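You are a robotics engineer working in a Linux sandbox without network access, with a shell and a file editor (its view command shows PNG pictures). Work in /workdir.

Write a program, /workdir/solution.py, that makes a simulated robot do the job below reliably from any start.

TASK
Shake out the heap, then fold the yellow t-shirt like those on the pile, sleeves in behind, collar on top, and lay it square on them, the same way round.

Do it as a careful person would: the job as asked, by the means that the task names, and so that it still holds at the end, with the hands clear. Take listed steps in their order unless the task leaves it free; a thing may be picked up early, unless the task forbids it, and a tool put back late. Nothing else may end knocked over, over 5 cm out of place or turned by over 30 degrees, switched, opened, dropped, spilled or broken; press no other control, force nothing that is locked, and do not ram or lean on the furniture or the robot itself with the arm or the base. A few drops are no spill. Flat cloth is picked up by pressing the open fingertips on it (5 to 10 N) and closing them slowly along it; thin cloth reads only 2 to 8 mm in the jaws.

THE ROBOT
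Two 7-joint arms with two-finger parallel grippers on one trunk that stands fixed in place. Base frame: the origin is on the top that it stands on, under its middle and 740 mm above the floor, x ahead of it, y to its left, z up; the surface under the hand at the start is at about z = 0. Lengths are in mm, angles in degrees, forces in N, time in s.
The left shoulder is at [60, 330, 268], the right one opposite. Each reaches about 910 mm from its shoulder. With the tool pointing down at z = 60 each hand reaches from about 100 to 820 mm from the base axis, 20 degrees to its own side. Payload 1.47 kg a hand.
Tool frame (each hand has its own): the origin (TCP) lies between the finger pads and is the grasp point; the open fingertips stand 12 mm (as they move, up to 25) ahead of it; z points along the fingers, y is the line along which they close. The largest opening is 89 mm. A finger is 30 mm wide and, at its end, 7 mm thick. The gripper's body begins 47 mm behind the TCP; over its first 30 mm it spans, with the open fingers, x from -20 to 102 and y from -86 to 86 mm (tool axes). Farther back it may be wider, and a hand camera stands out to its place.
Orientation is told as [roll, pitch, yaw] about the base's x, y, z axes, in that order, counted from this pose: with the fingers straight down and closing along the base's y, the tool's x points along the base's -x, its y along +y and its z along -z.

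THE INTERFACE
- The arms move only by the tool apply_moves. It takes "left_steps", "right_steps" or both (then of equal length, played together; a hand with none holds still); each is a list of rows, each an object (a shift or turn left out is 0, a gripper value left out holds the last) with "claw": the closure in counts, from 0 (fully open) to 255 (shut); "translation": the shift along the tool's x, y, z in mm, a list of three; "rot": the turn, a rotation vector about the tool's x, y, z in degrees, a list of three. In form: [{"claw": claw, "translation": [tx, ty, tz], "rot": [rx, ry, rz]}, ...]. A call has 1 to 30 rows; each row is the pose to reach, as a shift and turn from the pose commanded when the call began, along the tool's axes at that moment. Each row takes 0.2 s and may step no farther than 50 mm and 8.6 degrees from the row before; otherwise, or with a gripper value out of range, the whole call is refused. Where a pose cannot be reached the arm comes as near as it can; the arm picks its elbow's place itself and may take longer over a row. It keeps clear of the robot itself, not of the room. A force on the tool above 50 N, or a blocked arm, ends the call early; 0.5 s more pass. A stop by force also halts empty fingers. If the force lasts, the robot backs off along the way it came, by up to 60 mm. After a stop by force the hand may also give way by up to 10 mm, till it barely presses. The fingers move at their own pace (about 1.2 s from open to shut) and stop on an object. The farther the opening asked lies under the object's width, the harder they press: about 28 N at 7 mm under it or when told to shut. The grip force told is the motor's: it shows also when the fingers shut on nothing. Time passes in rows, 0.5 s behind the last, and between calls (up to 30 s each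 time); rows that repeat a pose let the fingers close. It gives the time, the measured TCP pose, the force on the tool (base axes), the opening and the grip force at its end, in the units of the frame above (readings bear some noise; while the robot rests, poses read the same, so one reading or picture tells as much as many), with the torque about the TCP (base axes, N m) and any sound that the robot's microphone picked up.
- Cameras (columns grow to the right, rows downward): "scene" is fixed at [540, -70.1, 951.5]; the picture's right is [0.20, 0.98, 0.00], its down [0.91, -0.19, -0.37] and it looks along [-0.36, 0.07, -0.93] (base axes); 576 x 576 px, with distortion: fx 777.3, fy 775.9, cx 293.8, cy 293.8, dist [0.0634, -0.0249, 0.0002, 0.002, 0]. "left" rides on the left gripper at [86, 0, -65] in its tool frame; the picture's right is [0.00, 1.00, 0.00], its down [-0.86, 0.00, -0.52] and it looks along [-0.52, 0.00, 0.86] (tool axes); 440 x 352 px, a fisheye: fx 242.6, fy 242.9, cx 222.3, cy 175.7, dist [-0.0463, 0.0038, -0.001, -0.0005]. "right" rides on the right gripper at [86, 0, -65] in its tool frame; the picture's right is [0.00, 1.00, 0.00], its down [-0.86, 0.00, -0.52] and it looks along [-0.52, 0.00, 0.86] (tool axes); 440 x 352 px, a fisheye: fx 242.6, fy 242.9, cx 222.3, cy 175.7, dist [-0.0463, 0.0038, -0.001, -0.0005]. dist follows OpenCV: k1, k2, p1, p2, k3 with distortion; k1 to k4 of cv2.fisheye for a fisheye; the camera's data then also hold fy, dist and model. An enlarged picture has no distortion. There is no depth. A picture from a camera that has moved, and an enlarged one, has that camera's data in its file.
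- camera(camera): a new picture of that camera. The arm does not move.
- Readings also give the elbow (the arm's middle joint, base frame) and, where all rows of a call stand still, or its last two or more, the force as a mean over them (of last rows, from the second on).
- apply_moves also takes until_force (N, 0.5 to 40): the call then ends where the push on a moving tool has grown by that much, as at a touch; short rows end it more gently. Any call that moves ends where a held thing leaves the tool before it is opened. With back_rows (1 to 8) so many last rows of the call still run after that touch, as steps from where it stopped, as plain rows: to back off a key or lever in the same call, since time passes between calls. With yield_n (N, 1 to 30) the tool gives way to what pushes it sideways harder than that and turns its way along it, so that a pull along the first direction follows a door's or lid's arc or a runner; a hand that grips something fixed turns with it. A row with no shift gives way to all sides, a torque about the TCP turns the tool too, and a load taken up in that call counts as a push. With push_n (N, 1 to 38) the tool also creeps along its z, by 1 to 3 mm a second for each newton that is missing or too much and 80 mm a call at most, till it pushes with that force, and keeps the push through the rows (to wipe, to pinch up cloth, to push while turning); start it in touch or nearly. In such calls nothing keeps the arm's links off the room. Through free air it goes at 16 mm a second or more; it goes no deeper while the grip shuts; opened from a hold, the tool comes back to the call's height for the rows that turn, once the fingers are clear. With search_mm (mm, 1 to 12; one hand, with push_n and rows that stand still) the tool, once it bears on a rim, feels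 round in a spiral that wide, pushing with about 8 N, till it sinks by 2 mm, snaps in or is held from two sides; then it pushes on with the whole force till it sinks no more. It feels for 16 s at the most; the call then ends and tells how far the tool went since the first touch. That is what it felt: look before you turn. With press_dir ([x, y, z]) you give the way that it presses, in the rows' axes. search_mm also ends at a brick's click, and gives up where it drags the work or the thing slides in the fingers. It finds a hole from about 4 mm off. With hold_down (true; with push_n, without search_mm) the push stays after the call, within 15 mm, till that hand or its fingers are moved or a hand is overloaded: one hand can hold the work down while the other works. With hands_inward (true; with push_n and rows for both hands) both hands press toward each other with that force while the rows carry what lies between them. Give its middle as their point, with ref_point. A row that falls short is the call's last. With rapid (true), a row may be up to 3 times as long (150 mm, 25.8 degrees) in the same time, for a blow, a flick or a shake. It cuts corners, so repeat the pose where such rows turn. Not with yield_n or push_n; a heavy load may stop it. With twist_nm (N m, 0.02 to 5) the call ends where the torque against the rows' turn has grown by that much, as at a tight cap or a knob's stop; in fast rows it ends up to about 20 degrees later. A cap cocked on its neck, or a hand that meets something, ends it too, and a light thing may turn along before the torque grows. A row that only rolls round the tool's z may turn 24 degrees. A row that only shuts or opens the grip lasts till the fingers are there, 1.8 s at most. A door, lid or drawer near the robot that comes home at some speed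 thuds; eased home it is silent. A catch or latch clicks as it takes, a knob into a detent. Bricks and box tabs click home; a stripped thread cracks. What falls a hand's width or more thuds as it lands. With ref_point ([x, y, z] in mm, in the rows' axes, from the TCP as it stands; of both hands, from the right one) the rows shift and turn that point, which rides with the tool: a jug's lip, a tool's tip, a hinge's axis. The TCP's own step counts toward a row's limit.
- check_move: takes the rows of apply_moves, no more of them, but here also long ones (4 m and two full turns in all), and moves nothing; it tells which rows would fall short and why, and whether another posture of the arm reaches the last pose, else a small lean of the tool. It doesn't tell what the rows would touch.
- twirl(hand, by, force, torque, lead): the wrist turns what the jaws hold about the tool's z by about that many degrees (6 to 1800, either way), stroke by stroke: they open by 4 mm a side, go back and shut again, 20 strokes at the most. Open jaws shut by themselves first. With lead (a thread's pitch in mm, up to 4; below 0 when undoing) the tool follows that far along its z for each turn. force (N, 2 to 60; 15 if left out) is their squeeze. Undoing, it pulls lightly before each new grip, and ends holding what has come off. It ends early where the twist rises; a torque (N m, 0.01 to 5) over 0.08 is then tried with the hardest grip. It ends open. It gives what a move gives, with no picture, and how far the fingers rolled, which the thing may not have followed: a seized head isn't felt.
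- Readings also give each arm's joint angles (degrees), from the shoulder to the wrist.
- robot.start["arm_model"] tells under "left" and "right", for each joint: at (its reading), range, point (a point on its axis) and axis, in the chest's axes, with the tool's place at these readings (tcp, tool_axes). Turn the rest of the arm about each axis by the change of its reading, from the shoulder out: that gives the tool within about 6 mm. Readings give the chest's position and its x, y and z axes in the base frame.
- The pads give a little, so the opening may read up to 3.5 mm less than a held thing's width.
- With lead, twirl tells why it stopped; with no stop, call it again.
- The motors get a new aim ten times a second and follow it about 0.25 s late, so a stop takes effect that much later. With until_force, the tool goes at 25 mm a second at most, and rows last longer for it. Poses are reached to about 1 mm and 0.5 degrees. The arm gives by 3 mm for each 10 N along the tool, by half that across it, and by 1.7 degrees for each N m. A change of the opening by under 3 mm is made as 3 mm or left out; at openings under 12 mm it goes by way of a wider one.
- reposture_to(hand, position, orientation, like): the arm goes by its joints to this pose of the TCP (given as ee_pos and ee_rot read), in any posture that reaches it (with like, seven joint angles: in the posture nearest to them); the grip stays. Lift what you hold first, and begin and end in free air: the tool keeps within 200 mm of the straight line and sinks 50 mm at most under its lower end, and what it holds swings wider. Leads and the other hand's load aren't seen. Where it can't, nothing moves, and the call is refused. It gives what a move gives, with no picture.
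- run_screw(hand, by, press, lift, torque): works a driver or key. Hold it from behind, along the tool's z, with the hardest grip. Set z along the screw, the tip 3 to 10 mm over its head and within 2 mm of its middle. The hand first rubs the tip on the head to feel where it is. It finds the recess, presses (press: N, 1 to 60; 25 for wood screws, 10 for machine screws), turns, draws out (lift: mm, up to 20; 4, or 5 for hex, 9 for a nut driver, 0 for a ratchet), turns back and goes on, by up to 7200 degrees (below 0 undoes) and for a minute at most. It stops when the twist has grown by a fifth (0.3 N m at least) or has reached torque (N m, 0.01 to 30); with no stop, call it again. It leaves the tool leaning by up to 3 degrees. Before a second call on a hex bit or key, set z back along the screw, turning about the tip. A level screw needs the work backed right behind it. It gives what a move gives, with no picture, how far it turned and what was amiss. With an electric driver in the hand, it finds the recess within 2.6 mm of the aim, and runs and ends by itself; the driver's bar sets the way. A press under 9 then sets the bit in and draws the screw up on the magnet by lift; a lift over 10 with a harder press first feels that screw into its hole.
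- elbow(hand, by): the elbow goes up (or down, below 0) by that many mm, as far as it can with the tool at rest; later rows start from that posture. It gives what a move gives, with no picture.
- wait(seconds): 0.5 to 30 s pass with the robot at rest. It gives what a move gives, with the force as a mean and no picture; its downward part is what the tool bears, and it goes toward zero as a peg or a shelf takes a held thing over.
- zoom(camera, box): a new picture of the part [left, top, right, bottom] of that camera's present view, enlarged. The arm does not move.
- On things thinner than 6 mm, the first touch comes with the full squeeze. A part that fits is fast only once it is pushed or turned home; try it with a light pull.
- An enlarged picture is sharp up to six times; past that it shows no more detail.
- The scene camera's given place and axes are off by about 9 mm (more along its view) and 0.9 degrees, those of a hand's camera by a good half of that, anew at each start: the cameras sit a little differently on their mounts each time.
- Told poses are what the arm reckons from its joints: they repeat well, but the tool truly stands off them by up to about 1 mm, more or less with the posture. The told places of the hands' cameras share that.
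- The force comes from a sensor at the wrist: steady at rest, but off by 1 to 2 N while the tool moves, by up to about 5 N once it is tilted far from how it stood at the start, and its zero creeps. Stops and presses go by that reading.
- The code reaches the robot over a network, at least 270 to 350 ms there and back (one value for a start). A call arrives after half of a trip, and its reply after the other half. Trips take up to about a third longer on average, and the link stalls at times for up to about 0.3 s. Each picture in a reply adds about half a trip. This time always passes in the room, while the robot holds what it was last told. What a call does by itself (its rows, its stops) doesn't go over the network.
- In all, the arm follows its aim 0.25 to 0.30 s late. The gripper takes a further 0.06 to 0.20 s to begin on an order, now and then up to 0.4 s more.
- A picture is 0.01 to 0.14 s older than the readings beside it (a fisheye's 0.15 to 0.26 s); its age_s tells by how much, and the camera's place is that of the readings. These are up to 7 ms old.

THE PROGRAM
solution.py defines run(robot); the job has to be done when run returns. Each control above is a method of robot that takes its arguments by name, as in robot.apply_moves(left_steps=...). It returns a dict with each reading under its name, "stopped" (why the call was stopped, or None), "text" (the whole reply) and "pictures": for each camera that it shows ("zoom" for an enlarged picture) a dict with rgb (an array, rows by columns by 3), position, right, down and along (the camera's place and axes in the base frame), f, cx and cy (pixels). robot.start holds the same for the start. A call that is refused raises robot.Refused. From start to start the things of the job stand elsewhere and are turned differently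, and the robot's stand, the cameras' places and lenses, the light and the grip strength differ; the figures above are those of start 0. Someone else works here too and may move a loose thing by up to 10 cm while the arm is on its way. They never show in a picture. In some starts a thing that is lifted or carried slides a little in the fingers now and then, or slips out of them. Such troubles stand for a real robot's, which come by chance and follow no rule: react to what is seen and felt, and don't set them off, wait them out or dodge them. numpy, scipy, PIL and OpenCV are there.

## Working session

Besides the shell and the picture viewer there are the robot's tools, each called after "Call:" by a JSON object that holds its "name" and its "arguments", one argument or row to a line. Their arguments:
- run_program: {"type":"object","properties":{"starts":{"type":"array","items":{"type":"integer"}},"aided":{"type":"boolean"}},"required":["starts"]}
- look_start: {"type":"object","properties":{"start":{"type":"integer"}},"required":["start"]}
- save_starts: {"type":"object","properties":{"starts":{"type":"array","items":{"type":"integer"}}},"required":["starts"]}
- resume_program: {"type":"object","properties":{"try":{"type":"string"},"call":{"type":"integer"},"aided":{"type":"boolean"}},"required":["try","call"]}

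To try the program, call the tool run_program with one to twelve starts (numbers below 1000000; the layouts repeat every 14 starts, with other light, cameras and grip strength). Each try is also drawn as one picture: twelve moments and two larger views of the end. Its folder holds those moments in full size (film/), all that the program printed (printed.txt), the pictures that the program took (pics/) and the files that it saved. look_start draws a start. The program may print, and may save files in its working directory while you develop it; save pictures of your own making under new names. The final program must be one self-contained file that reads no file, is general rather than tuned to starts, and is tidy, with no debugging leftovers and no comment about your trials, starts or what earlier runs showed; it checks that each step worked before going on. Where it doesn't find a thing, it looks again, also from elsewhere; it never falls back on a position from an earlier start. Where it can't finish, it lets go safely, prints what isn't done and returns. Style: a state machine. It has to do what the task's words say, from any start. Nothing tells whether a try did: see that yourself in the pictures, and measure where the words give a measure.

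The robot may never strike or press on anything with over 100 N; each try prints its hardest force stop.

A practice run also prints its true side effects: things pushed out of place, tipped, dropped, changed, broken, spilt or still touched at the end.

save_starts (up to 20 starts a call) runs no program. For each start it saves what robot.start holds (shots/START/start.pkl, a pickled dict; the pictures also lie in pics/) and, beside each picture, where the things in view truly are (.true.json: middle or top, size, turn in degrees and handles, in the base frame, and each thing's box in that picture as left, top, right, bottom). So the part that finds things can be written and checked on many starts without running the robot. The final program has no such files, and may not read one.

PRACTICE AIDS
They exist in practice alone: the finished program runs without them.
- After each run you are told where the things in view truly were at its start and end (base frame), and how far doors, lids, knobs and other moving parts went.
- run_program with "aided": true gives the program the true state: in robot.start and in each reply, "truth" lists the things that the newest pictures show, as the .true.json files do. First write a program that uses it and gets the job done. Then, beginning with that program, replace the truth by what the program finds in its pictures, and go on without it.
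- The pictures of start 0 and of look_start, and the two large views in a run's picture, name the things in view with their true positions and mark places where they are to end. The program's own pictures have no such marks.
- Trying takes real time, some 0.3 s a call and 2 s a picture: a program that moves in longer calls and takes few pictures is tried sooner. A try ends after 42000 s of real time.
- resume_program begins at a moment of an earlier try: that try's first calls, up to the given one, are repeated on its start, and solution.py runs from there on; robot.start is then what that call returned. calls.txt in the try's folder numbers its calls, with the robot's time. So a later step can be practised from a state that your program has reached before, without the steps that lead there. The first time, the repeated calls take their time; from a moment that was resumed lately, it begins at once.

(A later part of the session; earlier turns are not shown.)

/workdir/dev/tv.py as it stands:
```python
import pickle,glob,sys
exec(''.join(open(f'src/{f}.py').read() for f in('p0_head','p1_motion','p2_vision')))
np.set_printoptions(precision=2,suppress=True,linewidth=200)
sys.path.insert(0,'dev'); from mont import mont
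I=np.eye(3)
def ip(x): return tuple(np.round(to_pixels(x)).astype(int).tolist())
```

```bash
cd /workdir && for s in 283 285 286 287 288 290 291 292 293; do echo "--- $s"; grep -E "insp |^[a-z_]+: |Not done|lies folded|\?\? best|!! move" runs/043_start$s/log.txt | cut -c1-260; done
```

```text
--- 283
   insp size 252 207 rough 5 flare 0 fill 0.90 print 1840 edges fold 5 collar 11 sides 5 -3 ang -2.9 red 3 crease 202 lay_again
   ?? best right room -1 (0,0) leg 3 L[392, -262, 40, 0, -20, 271] R[395, -399, 40, 0, 12, 271]
   ?? best right room -1 (0,0) leg 3 L[392, -262, 40, 0, -12, 271] R[395, -399, 40, 0, -4, 91]
   ?? best right room -1 (0,0) leg 3 L[392, -262, 40, 0, -20, 271] R[395, -399, 40, 0, 12, 271]
   ?? best right room -1 (0,0) leg 3 L[392, -262, 40, 0, -12, 271] R[395, -399, 40, 0, -4, 91]
   ?? best right room -1 (0,0) leg 3 L[392, -262, 40, 0, -20, 271] R[395, -399, 40, 0, 12, 271]
   ?? best right room -1 (0,0) leg 3 L[392, -262, 40, 0, -12, 271] R[395, -399, 40, 0, -4, 91]
   ?? best right room -1 (0,0) leg 3 L[392, -262, 40, 0, -20, 271] R[395, -399, 40, 0, 12, 271]
   ?? best right room -1 (0,0) leg 3 L[392, -262, 40, 0, -12, 271] R[395, -399, 40, 0, -4, 91]
   ?? best right room -1 (0,0) leg 3 L[392, -262, 40, 0, -20, 271] R[395, -399, 40, 0, 12, 271]
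   ?? best right room -1 (0,0) leg 3 L[392, -262, 40, 0, -12, 271] R[395, -399, 40, 0, -4, 91]
   ?? best right room -1 (0,0) leg 3 L[392, -262, 40, 0, -20, 271] R[395, -399, 40, 0, 12, 271]
   ?? best right room -1 (0,0) leg 3 L[392, -262, 40, 0, -12, 271] R[395, -399, 40, 0, -4, 91]
   ?? best right room -1 (0,0) leg 3 L[392, -262, 40, 0, -20, 271] R[395, -399, 40, 0, 12, 271]
   ?? best right room -1 (0,0) leg 3 L[392, -262, 40, 0, -12, 271] R[395, -399, 40, 0, -4, 91]
   ?? best right room -1 (0,0) leg 3 L[392, -262, 40, 0, -20, 271] R[395, -399, 40, 0, 12, 271]
   ?? best right room -1 (0,0) leg 3 L[392, -262, 40, 0, -12, 271] R[395, -399, 40, 0, -4, 91]
   ?? best right room -1 (0,0) leg 3 L[392, -262, 40, 0, -20, 271] R[395, -399, 40, 0, 12, 271]
   ?? best right room -1 (0,0) leg 3 L[392, -262, 40, 0, -12, 271] R[395, -399, 40, 0, -4, 91]
   ?? best right room -1 (0,0) leg 3 L[392, -262, 40, 0, -20, 271] R[395, -399, 40, 0, 12, 271]
   ?? best right room -1 (0,0) leg 3 L[392, -262, 40, 0, -12, 271] R[395, -399, 40, 0, -4, 91]
   ?? best right room -1 (0,0) leg 3 L[392, -262, 40, 0, -20, 271] R[395, -399, 40, 0, 12, 271]
   ?? best right room -1 (0,0) leg 3 L[392, -262, 40, 0, -12, 271] R[395, -399, 40, 0, -4, 91]
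   ?? best right room -1 (0,0) leg 3 L[392, -262, 40, 0, -20, 271] R[395, -399, 40, 0, 12, 271]
   ?? best right room -1 (0,0) leg 3 L[392, -262, 40, 0, -12, 271] R[395, -399, 40, 0, -4, 91]
lay_again: the cloth is out of reach
   ?? best right room -12 (0,0) leg 0 L[473, 392, 330, 0, 0, 180] R[391, -479, 110, 0, 0, 225]
   ?? best right room -12 (0,0) leg 0 L[473, 392, 330, 0, 0, 180] R[391, -479, 110, 0, 0, 45]
   ?? best right room -13 (0,0) leg 0 L[473, 392, 330, 0, 0, 180] R[158, -475, 110, -11, 17, 124]
   ?? best right room -16 (0,0) leg 0 L[473, 392, 330, 0, 0, 180] R[158, -475, 110, -20, 30, 304]
   ?? best between -14 (14,17) leg 15 L[171, 283, 50, -39, -16, 3] R[308, 293, 50, -18, 4, 183]
   ?? best between 2 (18,21) leg 13 L[172, 257, 34, -16, 19, 183] R[309, 267, 34, -20, -1, 183]
   insp size 243 206 rough 3 flare 0 fill 0.92 print 1757 edges fold -10 collar -16 sides 8 -5 ang 0.0 red 3 crease 4 lay_again
   ?? best right room -1 (0,0) leg 3 L[411, -268, 40, -1, -24, 268] R[406, -405, 40, 0, 8, 268]
   ?? best right room -1 (0,0) leg 3 L[411, -268, 40, 0, -12, 268] R[406, -405, 40, 0, -4, 88]
   ?? best right room -1 (0,0) leg 3 L[411, -268, 40, -1, -24, 268] R[406, -405, 40, 0, 8, 268]
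   ?? best right room -1 (0,0) leg 3 L[411, -268, 40, 0, -12, 268] R[406, -405, 40, 0, -4, 88]
   ?? best right room -1 (0,0) leg 3 L[411, -268, 40, -1, -24, 268] R[406, -405, 40, 0, 8, 268]
   ?? best right room -1 (0,0) leg 3 L[411, -268, 40, 0, -12, 268] R[406, -405, 40, 0, -4, 88]
   ?? best right room -1 (0,0) leg 3 L[411, -268, 40, -1, -24, 268] R[406, -405, 40, 0, 8, 268]
   ?? best right room -1 (0,0) leg 3 L[411, -268, 40, 0, -12, 268] R[406, -405, 40, 0, -4, 88]
   ?? best right room -1 (0,0) leg 3 L[411, -268, 40, -1, -24, 268] R[406, -405, 40, 0, 8, 268]
   ?? best right room -1 (0,0) leg 3 L[411, -268, 40, 0, -12, 268] R[406, -405, 40, 0, -4, 88]
   ?? best right room -1 (0,0) leg 3 L[411, -268, 40, -1, -24, 268] R[406, -405, 40, 0, 8, 268]
   ?? best right room -1 (0,0) leg 3 L[411, -268, 40, 0, -12, 268] R[406, -405, 40, 0, -4, 88]
   ?? best right room -1 (0,0) leg 3 L[411, -268, 40, -1, -24, 268] R[406, -405, 40, 0, 8, 268]
   ?? best right room -1 (0,0) leg 3 L[411, -268, 40, 0, -12, 268] R[406, -405, 40, 0, -4, 88]
   ?? best right room -1 (0,0) leg 3 L[411, -268, 40, -1, -24, 268] R[406, -405, 40, 0, 8, 268]
   ?? best right room -1 (0,0) leg 3 L[411, -268, 40, 0, -12, 268] R[406, -405, 40, 0, -4, 88]
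   ?? best right room -1 (0,0) leg 3 L[411, -268, 40, -1, -24, 268] R[406, -405, 40, 0, 8, 268]
   ?? best right room -1 (0,0) leg 3 L[411, -268, 40, 0, -12, 268] R[406, -405, 40, 0, -4, 88]
   ?? best right room -1 (0,0) leg 3 L[411, -268, 40, -1, -24, 268] R[406, -405, 40, 0, 8, 268]
   ?? best right room -1 (0,0) leg 3 L[411, -268, 40, 0, -12, 268] R[406, -405, 40, 0, -4, 88]
   ?? best right room -1 (0,0) leg 3 L[411, -268, 40, -1, -24, 268] R[406, -405, 40, 0, 8, 268]
   ?? best right room -1 (0,0) leg 3 L[411, -268, 40, 0, -12, 268] R[406, -405, 40, 0, -4, 88]
   ?? best right room -1 (0,0) leg 3 L[411, -268, 40, -1, -24, 268] R[406, -405, 40, 0, 8, 268]
   ?? best right room -1 (0,0) leg 3 L[411, -268, 40, 0, -12, 268] R[406, -405, 40, 0, -4, 88]
lay_again: the cloth is out of reach
Not done: dev time limit.
--- 285
   insp size 247 218 rough 3 flare 7 fill 0.91 print 1879 edges fold 4 collar 1 sides 8 12 ang -3.2 red 3 crease 0 None
The shirt lies folded on the pile.
--- 286
   ?? best left joint -69 (7,192) leg 11 L[444, 140, 440, -8, -32, 360] R[444, -190, 440, 0, 0, 285]
   ?? best padded -0 (12,16) leg 6 L[384, -175, 0, 0, -20, 90] R[190, -143, 140, -16, 0, 360]
   ?? best left joint -67 (7,191) leg 11 L[444, 140, 440, -8, -32, 360] R[444, -190, 440, 0, 0, 285]
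   ?? best right miss 22 (0,0) leg 9 L[384, -174, 130, -8, 0, 90] R[145, -143, 118, -19, -14, 285]
   insp size 246 230 rough 3 flare 7 fill 0.91 print 1829 edges fold 8 collar 2 sides -3 8 ang -2.6 red 3 crease 7 lay_again
   insp size 248 226 rough 3 flare 7 fill 0.91 print 1782 edges fold 4 collar 2 sides -1 2 ang -2.5 red 3 crease 45 lay_again
   insp size 243 229 rough 2 flare 9 fill 0.92 print 1798 edges fold -3 collar -12 sides -11 -4 ang -0.6 red 3 crease 119 spread
   ?? best left joint -51 (7,187) leg 11 L[444, 140, 440, -8, -32, 356] R[444, -190, 440, 0, 0, 285]
   ?? best padded -0 (12,16) leg 6 L[366, -184, 0, -2, -24, 86] R[190, -144, 140, -8, -8, 360]
   insp size 255 216 rough 3 flare 4 fill 0.91 print 1820 edges fold -9 collar -6 sides -1 -6 ang -1.1 red 3 crease 0 None
The shirt lies folded on the pile.
--- 287
   ?? best left joint -23 (4,36) leg 1 L[405, -409, 22, -28, -48, 60] R[421, -745, 330, 0, 0, 180]
   ?? best left joint -26 (4,35) leg 1 L[405, -409, 22, -28, -48, 240] R[421, -745, 330, 0, 0, 180]
   ?? best left joint -57 (7,189) leg 11 L[391, 140, 440, 8, -32, 359] R[391, -190, 440, 0, 0, 285]
   ?? best padded -1 (12,16) leg 6 L[334, -166, 0, 0, -16, 89] R[190, -150, 140, -1, -1, 360]
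   insp size 253 225 rough 4 flare 13 fill 0.89 print 1726 edges fold -4 collar -3 sides -0 3 ang 0.0 red 3 crease 0 None
The shirt lies folded on the pile.
--- 288
   ?? best left miss -77 (0,0) leg 0 L[325, -428, 110, -35, -33, 43] R[424, -766, 330, 0, 0, 180]
   ?? best left miss -53 (0,0) leg 0 L[325, -428, 110, -41, -38, 223] R[424, -766, 330, 0, 0, 180]
turn_over: the left hand holds no cloth
   insp size 238 225 rough 6 flare 14 fill 0.86 print 1825 edges fold 13 collar 3 sides 1 5 ang -0.2 red 3 crease 0 None
The shirt lies folded on the pile.
--- 290
   ?? best right room -17 (0,0) leg 1 L[364, 213, 22, 0, 0, 151] R[272, -220, 22, 0, 0, 371]
   ?? best right room -17 (0,0) leg 1 L[364, 213, 22, 0, 0, 331] R[272, -220, 22, 0, 0, 371]
   insp size 265 221 rough 3 flare 0 fill 0.89 print 2056 edges fold 1 collar 10 sides -2 1 ang -1.6 red 3 crease 0 None
The shirt lies folded on the pile.
--- 291
   ?? best right own 4 (23,0) leg 1 L[185, 181, 22, -15, 5, -19] R[145, -272, 22, -40, -27, 215]
   ?? best right own 4 (23,0) leg 1 L[185, 181, 22, -15, 5, 161] R[145, -272, 22, -40, -27, 215]
   ?? best right own 4 (23,0) leg 1 L[202, 149, 22, 2, 8, 73] R[145, -272, 22, -40, -27, 215]
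   ?? best right own 4 (23,0) leg 1 L[202, 149, 22, 2, 8, 253] R[145, -272, 22, -40, -27, 215]
   ?? best right own 4 (23,1) leg 0 L[195, 148, 165, -1, 2, 14] R[141, -268, 147, -40, -32, 283]
   ?? best right own -13 (23,1) leg 0 L[185, 181, 110, -8, 3, 161] R[84, -242, 110, 28, -44, 303]
   ?? best between -34 (18,2) leg 9 L[131, -252, 130, -24, 16, 35] R[423, -612, 330, 0, 0, 180]
   ?? best between 14 (23,1) leg 0 L[145, -272, 110, -30, -20, 215] R[423, -612, 330, 0, 0, 180]
   ?? best right room -18 (0,0) leg 2 L[423, 345, 330, 0, 0, 180] R[145, -272, -2, -40, -27, 215]
   ?? best right joint -5 (7,-176) leg 0 L[423, 345, 330, 0, 0, 180] R[145, -272, 110, -26, -18, 395]
   ?? best padded 10 (12,14) leg 0 L[306, -184, 110, -1, -36, 89] R[190, -149, 140, -1, -1, 360]
   ?? best between 12 (17,20) leg 0 L[306, -184, 110, -1, -36, 269] R[190, -149, 140, -1, -1, 360]
   ?? best right miss 14 (0,0) leg 0 L[306, -183, 110, -1, -52, 269] R[145, -149, 118, -12, -8, 285]
   ?? best padded -21 (12,13) leg 0 L[306, -183, 110, -1, -32, 89] R[145, -149, 118, -12, -8, 285]
   ?? best right miss 9 (0,0) leg 9 L[284, -185, 130, -16, -8, 269] R[110, -169, 100, -14, -18, 285]
   ?? best right miss 9 (0,0) leg 1 L[305, -185, 22, 0, -24, 89] R[110, -169, 100, -14, -18, 285]
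   insp size 243 224 rough 4 flare 16 fill 0.89 print 1742 edges fold 12 collar 6 sides 3 4 ang -0.2 red 3 crease 0 lay_again
   insp size 250 226 rough 5 flare 25 fill 0.88 print 1604 edges fold 10 collar 11 sides -12 -9 ang -0.6 red 3 crease 0 lay_again
   insp size 252 235 rough 8 flare 21 fill 0.87 print 1676 edges fold 7 collar 10 sides -9 4 ang 1.3 red 3 crease 11 spread
   ?? best right own 2 (23,0) leg 1 L[349, 14, 22, 0, 0, 232] R[137, -264, 22, -29, -38, 232]
   ?? best right own 3 (23,1) leg 0 L[349, 14, 110, 2, 3, 52] R[137, -264, 110, -29, -38, 232]
   insp size 251 214 rough 5 flare 5 fill 0.90 print 1652 edges fold -3 collar -3 sides 8 1 ang 1.5 red 3 crease 0 None
The shirt lies folded on the pile.
--- 292
   insp size 245 213 rough 3 flare 5 fill 0.90 print 1667 edges fold 7 collar 1 sides 2 -6 ang 0.1 red 3 crease 43 None
The shirt lies folded on the pile.
--- 293
   insp size 255 227 rough 5 flare 11 fill 0.90 print 1701 edges fold -6 collar -0 sides 7 18 ang -7.3 red 3 crease 0 lay_again
   insp size 249 228 rough 4 flare 15 fill 0.90 print 1766 edges fold 13 collar 9 sides -15 -10 ang 1.1 red 3 crease 7 lay_again
   insp size 247 216 rough 4 flare 8 fill 0.92 print 1469 edges fold 3 collar -5 sides -6 -11 ang 1.1 red 3 crease 403 spread
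left_ee_pos: [176.2, -322.8, 105.3]
left_ee_rot: [0.3, -41.5, -133.1]
left_contact_force: [-0.3, -0.1, -0.2]
left_moment: [0.0, -0.09, 0.05]
left_opening: 50.5
left_grip_force: 0.0
left_elbow: [196.1, 152.0, 464.2]
   !! move an arm fell short between 24 (22,0) leg 9 L[177, -354, 43, -28, -29, 226] R[474, -660, 330, 0, 0, 180] of 9 {'left': array([ 159. , -337.9,   79.3,  -28.7,  -30. ,  226. ]), 'right': array([ 474.1, -659.5,  330. ,    0. ,    0. ,  180. ])} [array([4
spread: an arm fell short
left_ee_pos: [177.4, -327.1, 188.6]
left_ee_rot: [-10.3, -34.5, -129.6]
left_contact_force: [-0.3, 0.3, 0.0]
left_moment: [-0.04, -0.1, 0.07]
left_opening: 40.5
left_grip_force: 0.1
left_elbow: [176.9, 147.0, 471.0]
   ?? best right room -2 (0,0) leg 0 L[474, 345, 330, 0, 0, 180] R[398, -570, 110, -23, -28, 231]
   ?? best right room -3 (0,0) leg 0 L[474, 345, 330, 0, 0, 180] R[398, -570, 110, -20, -25, 51]
   ?? best left joint -4 (7,-176) leg 10 L[197, -28, 247, 32, -8, -97] R[494, -146, 247, 0, 0, 217]
   ?? best left joint -4 (7,-176) leg 10 L[197, -28, 247, 32, -8, -97] R[494, -146, 247, 0, 0, 37]
   insp size 249 230 rough 5 flare 19 fill 0.89 print 1672 edges fold -8 collar -11 sides 1 7 ang -3.1 red 3 crease 0 lay_again
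   insp size 246 227 rough 2 flare 14 fill 0.91 print 1573 edges fold 13 collar 5 sides -11 -8 ang 0.6 red 3 crease 0 lay_again
   insp size 253 240 rough 2 flare 24 fill 0.88 print 1544 edges fold 3 collar 9 sides -10 9 ang -4.3 red 3 crease 56 spread
   ?? best right room -16 (0,0) leg 1 L[474, 345, 330, 0, 0, 180] R[182, -553, 66, 0, 0, 146]
   ?? best right room -16 (0,0) leg 1 L[474, 345, 330, 0, 0, 180] R[182, -553, 66, 0, 0, -34]
Not done: dev time limit.
```

```bash
cd /workdir && cat dev/res.py; python3 dev/res.py runs/043_start{283,285,286,287,288,290,291,292,293}
```

```text
"python3 dev/res.py RUNDIRS : last lines and close views of the inspect pictures"
import sys,glob,cv2,pickle,numpy as np,subprocess; sys.path.insert(0,'/workdir/dev'); from mont import mont
exec(open('/workdir/solution.py').read())
ims=[];n=[]
for r in sys.argv[1:]:
  for f in sorted(glob.glob(f'{r}/v*inspect.pkl')):
    d=pickle.load(open(f,'rb')); T=d['truth'].get('yellow t-shirt'); m=d['mem']; v=View(d['pic'],d['frame'],52); s=v.shirt(d["edge"]); pile=Shape(m['pile'][:,None]); P=d['truth'].get('folded red t-shirt'); im=v.rgb.copy(); ip=lambda x:tuple(np.round(to_pixels(x)).astype(int).tolist())
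    if s is None: continue
    extra=''
    if T and P:
        c=np.array(P['centre'][:2]); w=heading(P['yaw']); A=np.array([w,leftward(w)]); C=(np.array(T['corners'])[:,:2]-c)@A.T; o=(np.array(T['own_corners'])[:,:2]-c)@A.T
        extra='true box %s %s top %.0f hemsep %.0f neck %s'%(C.min(0).round()+[107,122],C.max(0).round()-[107,122],T['top_z'],np.linalg.norm(o[0]-o[1]),((np.array(T['neck'][:2])-c)@A.T).round())
    print(r[-12:],insp(s,v,pile,m['collar_way'],m['length'],m['width']),extra)
    x,y=ip(pile.centre); ims.append(im[y-105:y+105,x-100:x+100]); n.append(r[-12:])
k=min(len(ims),5); mont([cv2.resize(i,None,fx=2,fy=2,interpolation=cv2.INTER_CUBIC) for i in ims],n,k,min(400,1600//k))
043_start283 size 252 207 rough 5 flare 0 fill 0.90 print 1840 edges fold 5 collar 11 sides 5 -3 ang -2.9 red 3 crease 202 true box [13.  4.] [-1. -2.] top 78 hemsep 128 neck [-24. 122.]
043_start283 size 243 206 rough 3 flare 0 fill 0.92 print 1757 edges fold -10 collar -16 sides 8 -5 ang 0.0 red 3 crease 4 true box [ 12. -12.] [ -2. -32.] top 72 hemsep 102 neck [-11.  98.]
043_start285 size 247 218 rough 3 flare 7 fill 0.91 print 1879 edges fold 4 collar 1 sides 8 12 ang -3.2 red 238 crease 0 true box [-9. -1.] [-2. -8.] top 75 hemsep 108 neck [-17. 114.]
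043_start286 size 246 230 rough 3 flare 7 fill 0.91 print 1829 edges fold 8 collar 2 sides -3 8 ang -2.6 red 3 crease 7 true box [-6.  6.] [ 5. -9.] top 77 hemsep 123 neck [-14. 121.]
043_start286 size 248 226 rough 3 flare 7 fill 0.91 print 1782 edges fold 4 collar 2 sides -1 2 ang -2.5 red 3 crease 45 true box [1. 8.] [  4. -17.] top 76 hemsep 74 neck [-15. 115.]
043_start286 size 243 229 rough 2 flare 9 fill 0.92 print 1798 edges fold -3 collar -12 sides -11 -4 ang -0.6 red 3 crease 119 true box [11.  2.] [  4. -16.] top 76 hemsep 76 neck [ -1. 102.]
043_start286 size 255 216 rough 3 flare 4 fill 0.91 print 1820 edges fold -9 collar -6 sides -1 -6 ang -1.1 red 3 crease 0 true box [ 6. -5.] [  3. -22.] top 74 hemsep 122 neck [  2. 109.]
043_start287 size 253 225 rough 4 flare 13 fill 0.89 print 1726 edges fold -4 collar -3 sides -0 3 ang 0.0 red 3 crease 0 true box [-6. -4.] [-10. -18.] top 74 hemsep 140 neck [-16. 112.]
043_start288 size 238 225 rough 6 flare 14 fill 0.86 print 1825 edges fold 13 collar 3 sides 1 5 ang -0.2 red 3 crease 0 true box [ 6. 18.] [ 3. 10.] top 79 hemsep 129 neck [ -4. 131.]
043_start290 size 265 221 rough 3 flare 0 fill 0.89 print 2056 edges fold 1 collar 10 sides -2 1 ang -1.6 red 3 crease 0 true box [5. 4.] [ 6. -1.] top 74 hemsep 127 neck [ -2. 126.]
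043_start291 size 243 224 rough 4 flare 16 fill 0.89 print 1742 edges fold 12 collar 6 sides 3 4 ang -0.2 red 3 crease 0 true box [-6. 15.] [-4. -3.] top 78 hemsep 134 neck [-16. 128.]
043_start291 size 250 226 rough 5 flare 25 fill 0.88 print 1604 edges fold 10 collar 11 sides -12 -9 ang -0.6 red 3 crease 0 true box [10. 16.] [ 16. -11.] top 74 hemsep 116 neck [ -5. 132.]
043_start291 size 252 235 rough 8 flare 21 fill 0.87 print 1676 edges fold 7 collar 10 sides -9 4 ang 1.3 red 3 crease 11 true box [0. 8.] [ 16. -10.] top 74 hemsep 126 neck [  1. 119.]
043_start291 size 251 214 rough 5 flare 5 fill 0.90 print 1652 edges fold -3 collar -3 sides 8 1 ang 1.5 red 3 crease 0 true box [ 0. -2.] [-11. -14.] top 79 hemsep 121 neck [-16. 115.]
043_start292 size 245 213 rough 3 flare 5 fill 0.90 print 1667 edges fold 7 collar 1 sides 2 -6 ang 0.1 red 3 crease 43 true box [11.  8.] [-2. -7.] top 73 hemsep 113 neck [-11. 119.]
043_start293 size 255 227 rough 5 flare 11 fill 0.90 print 1701 edges fold -6 collar -0 sides 7 18 ang -7.3 red 215 crease 0 true box [-14.  -6.] [ -7. -18.] top 81 hemsep 153 neck [-29. 109.]
043_start293 size 249 228 rough 4 flare 15 fill 0.90 print 1766 edges fold 13 collar 9 sides -15 -10 ang 1.1 red 3 crease 7 true box [ 9. 11.] [11. -4.] top 88 hemsep 116 neck [ -4. 117.]
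043_start293 size 247 216 rough 4 flare 8 fill 0.92 print 1469 edges fold 3 collar -5 sides -6 -11 ang 1.1 red 3 crease 403 true box [4. 4.] [  6. -12.] top 84 hemsep 81 neck [-9. 97.]
043_start293 size 249 230 rough 5 flare 19 fill 0.89 print 1672 edges fold -8 collar -11 sides 1 7 ang -3.1 red 3 crease 0 true box [ -5. -11.] [-10. -30.] top 74 hemsep 149 neck [-22. 100.]
043_start293 size 246 227 rough 2 flare 14 fill 0.91 print 1573 edges fold 13 collar 5 sides -11 -8 ang 0.6 red 3 crease 0 true box [8. 7.] [  7. -11.] top 79 hemsep 132 neck [ -6. 111.]
043_start293 size 253 240 rough 2 flare 24 fill 0.88 print 1544 edges fold 3 collar 9 sides -10 9 ang -4.3 red 234 crease 56 true box [-10.  -5.] [-6. -4.] top 73 hemsep 97 neck [-19.  91.]
```

View /tmp/m0.png

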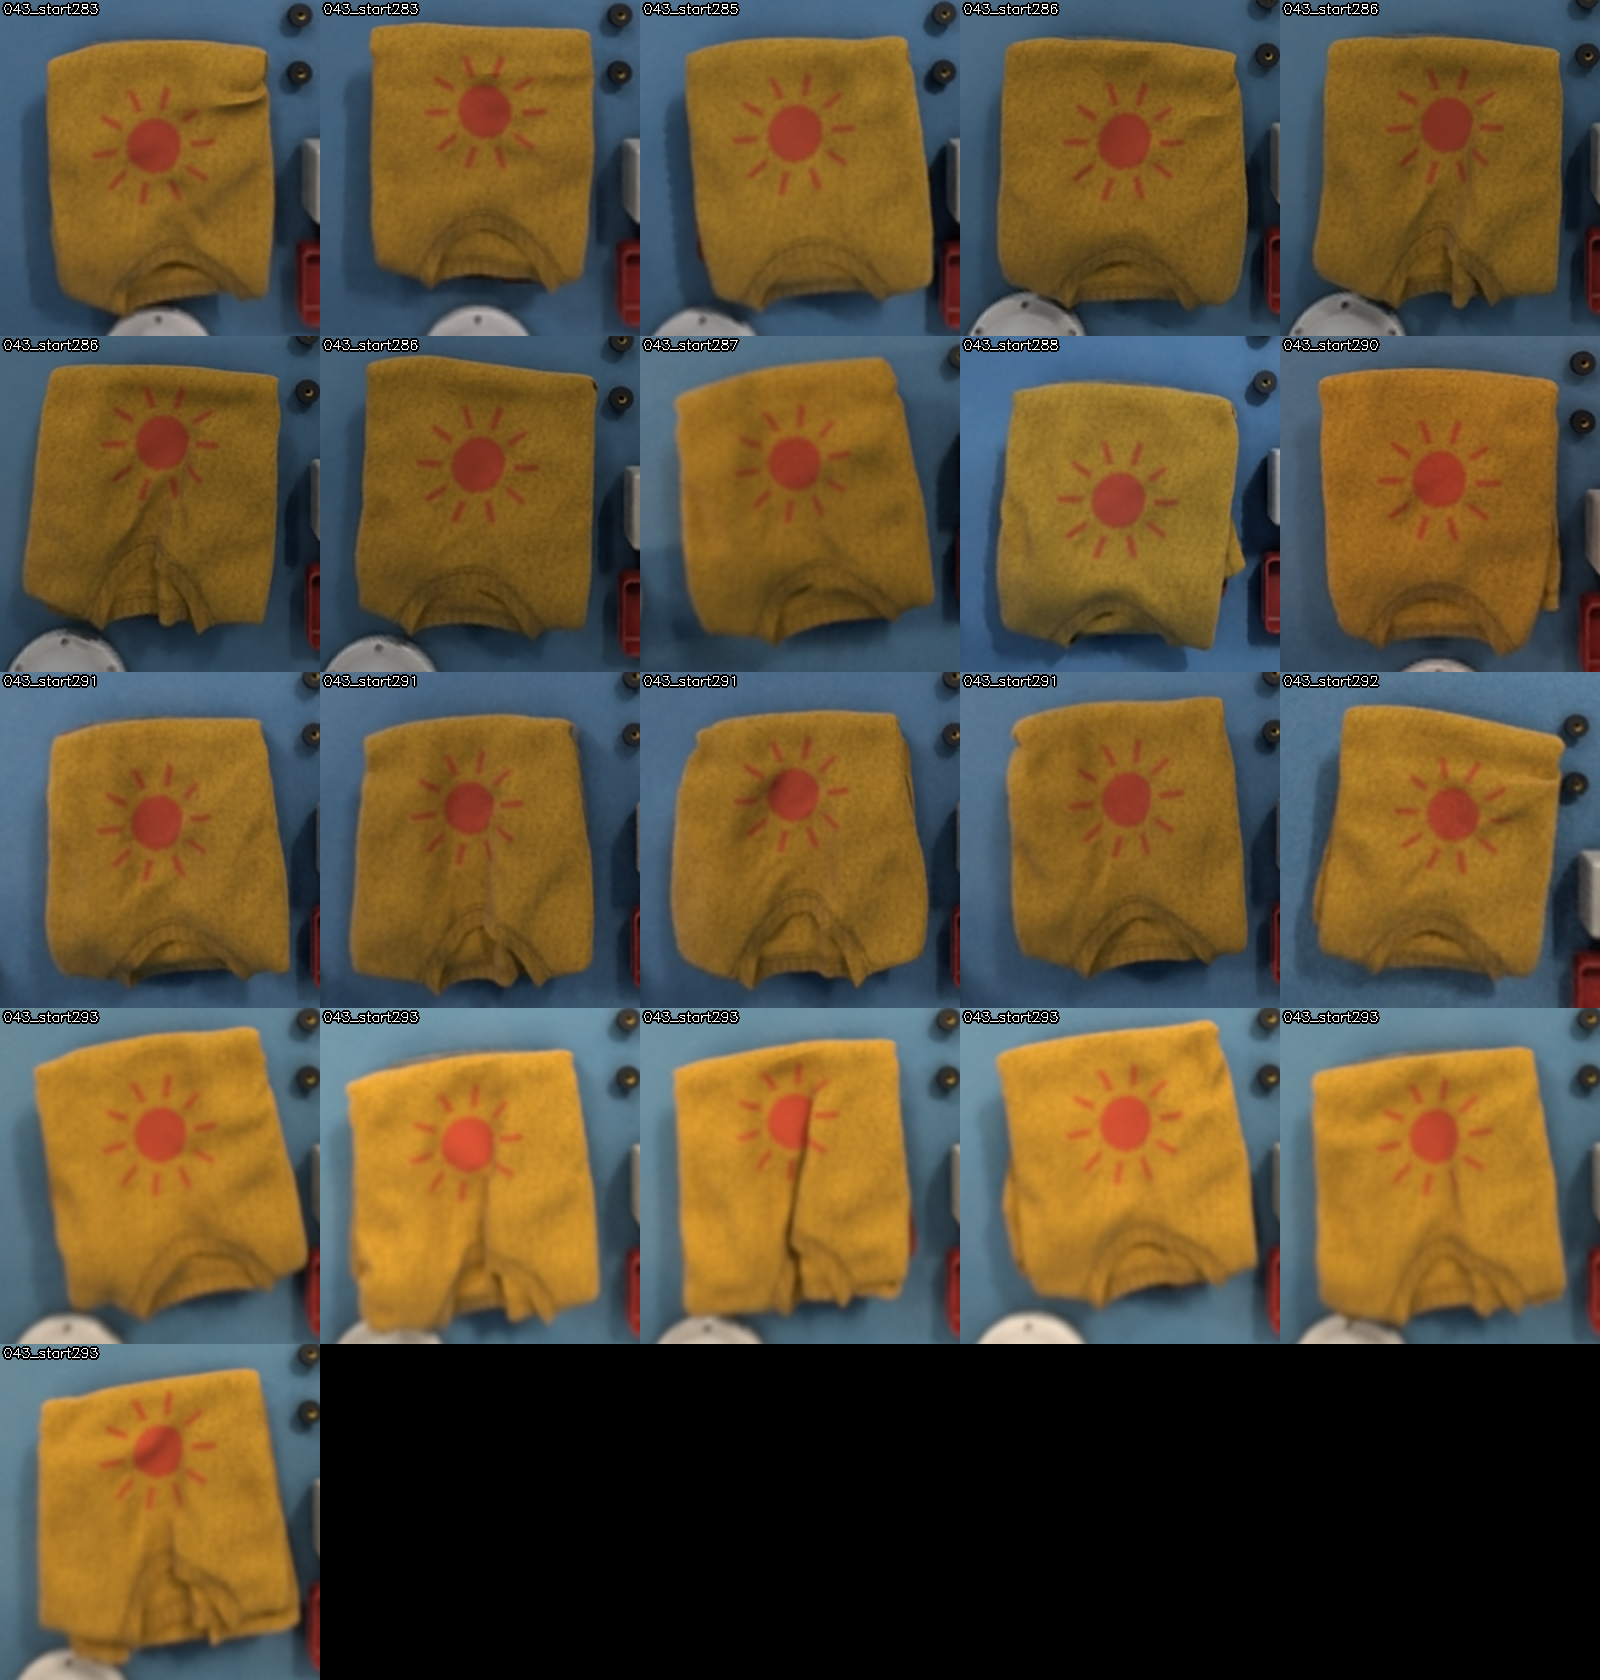

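```bash
cd /workdir && cat dev/views.py; ls runs/043_start238/*.pkl | sed -n 17,23p; BOX=480,0,200,-520 python3 dev/views.py 3 530 runs/043_start238/v{18,19,20,21}_*.pkl runs/043_start210/v{31,32,33,34}_*.pkl runs/043_start294/v{21,22,23}_*.pkl runs/043_start210/v10_*.pkl
```

```text
"python3 dev/views.py COLS W files... : top-down maps of saved views"
exec(open('/workdir/dev/tv.py').read())
def topview(f,h=None,box=eval(__import__("os").environ.get("BOX","560,20,330,-400"))):
    d=pickle.load(open(f,'rb')); h=h or (50 if 'inspect' in f else 4)
    v=View(d['pic'],d['frame'],h); im=v.rgb.copy()
    T=d['truth'].get('yellow t-shirt')
    if T:
        for k,c in enumerate(T['own_corners']): cv2.circle(im,ip((d['frame']@c)[:2]),4,[(255,0,0),(255,0,255),(0,255,255),(0,0,255)][k],-1)
        cv2.circle(im,ip((d['frame']@T['neck'])[:2]),4,(255,255,255),-1)
    a=ip((box[0],box[2])); b=ip((box[1],box[3])); return im[a[1]:b[1],a[0]:b[0]]
if __name__=='__main__':
    fs=sys.argv[3:]
    mont([topview(f) for f in fs],[f.split('start')[-1].replace('.pkl','') for f in fs],int(sys.argv[1]),int(sys.argv[2]))
runs/043_start238/v17_take_sleeve.pkl
runs/043_start238/v18_assess.pkl
runs/043_start238/v19_assess.pkl
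runs/043_start238/v20_assess.pkl
runs/043_start238/v21_assess.pkl
runs/043_start238/v22_assess.pkl
runs/043_start238/v23_assess.pkl
```

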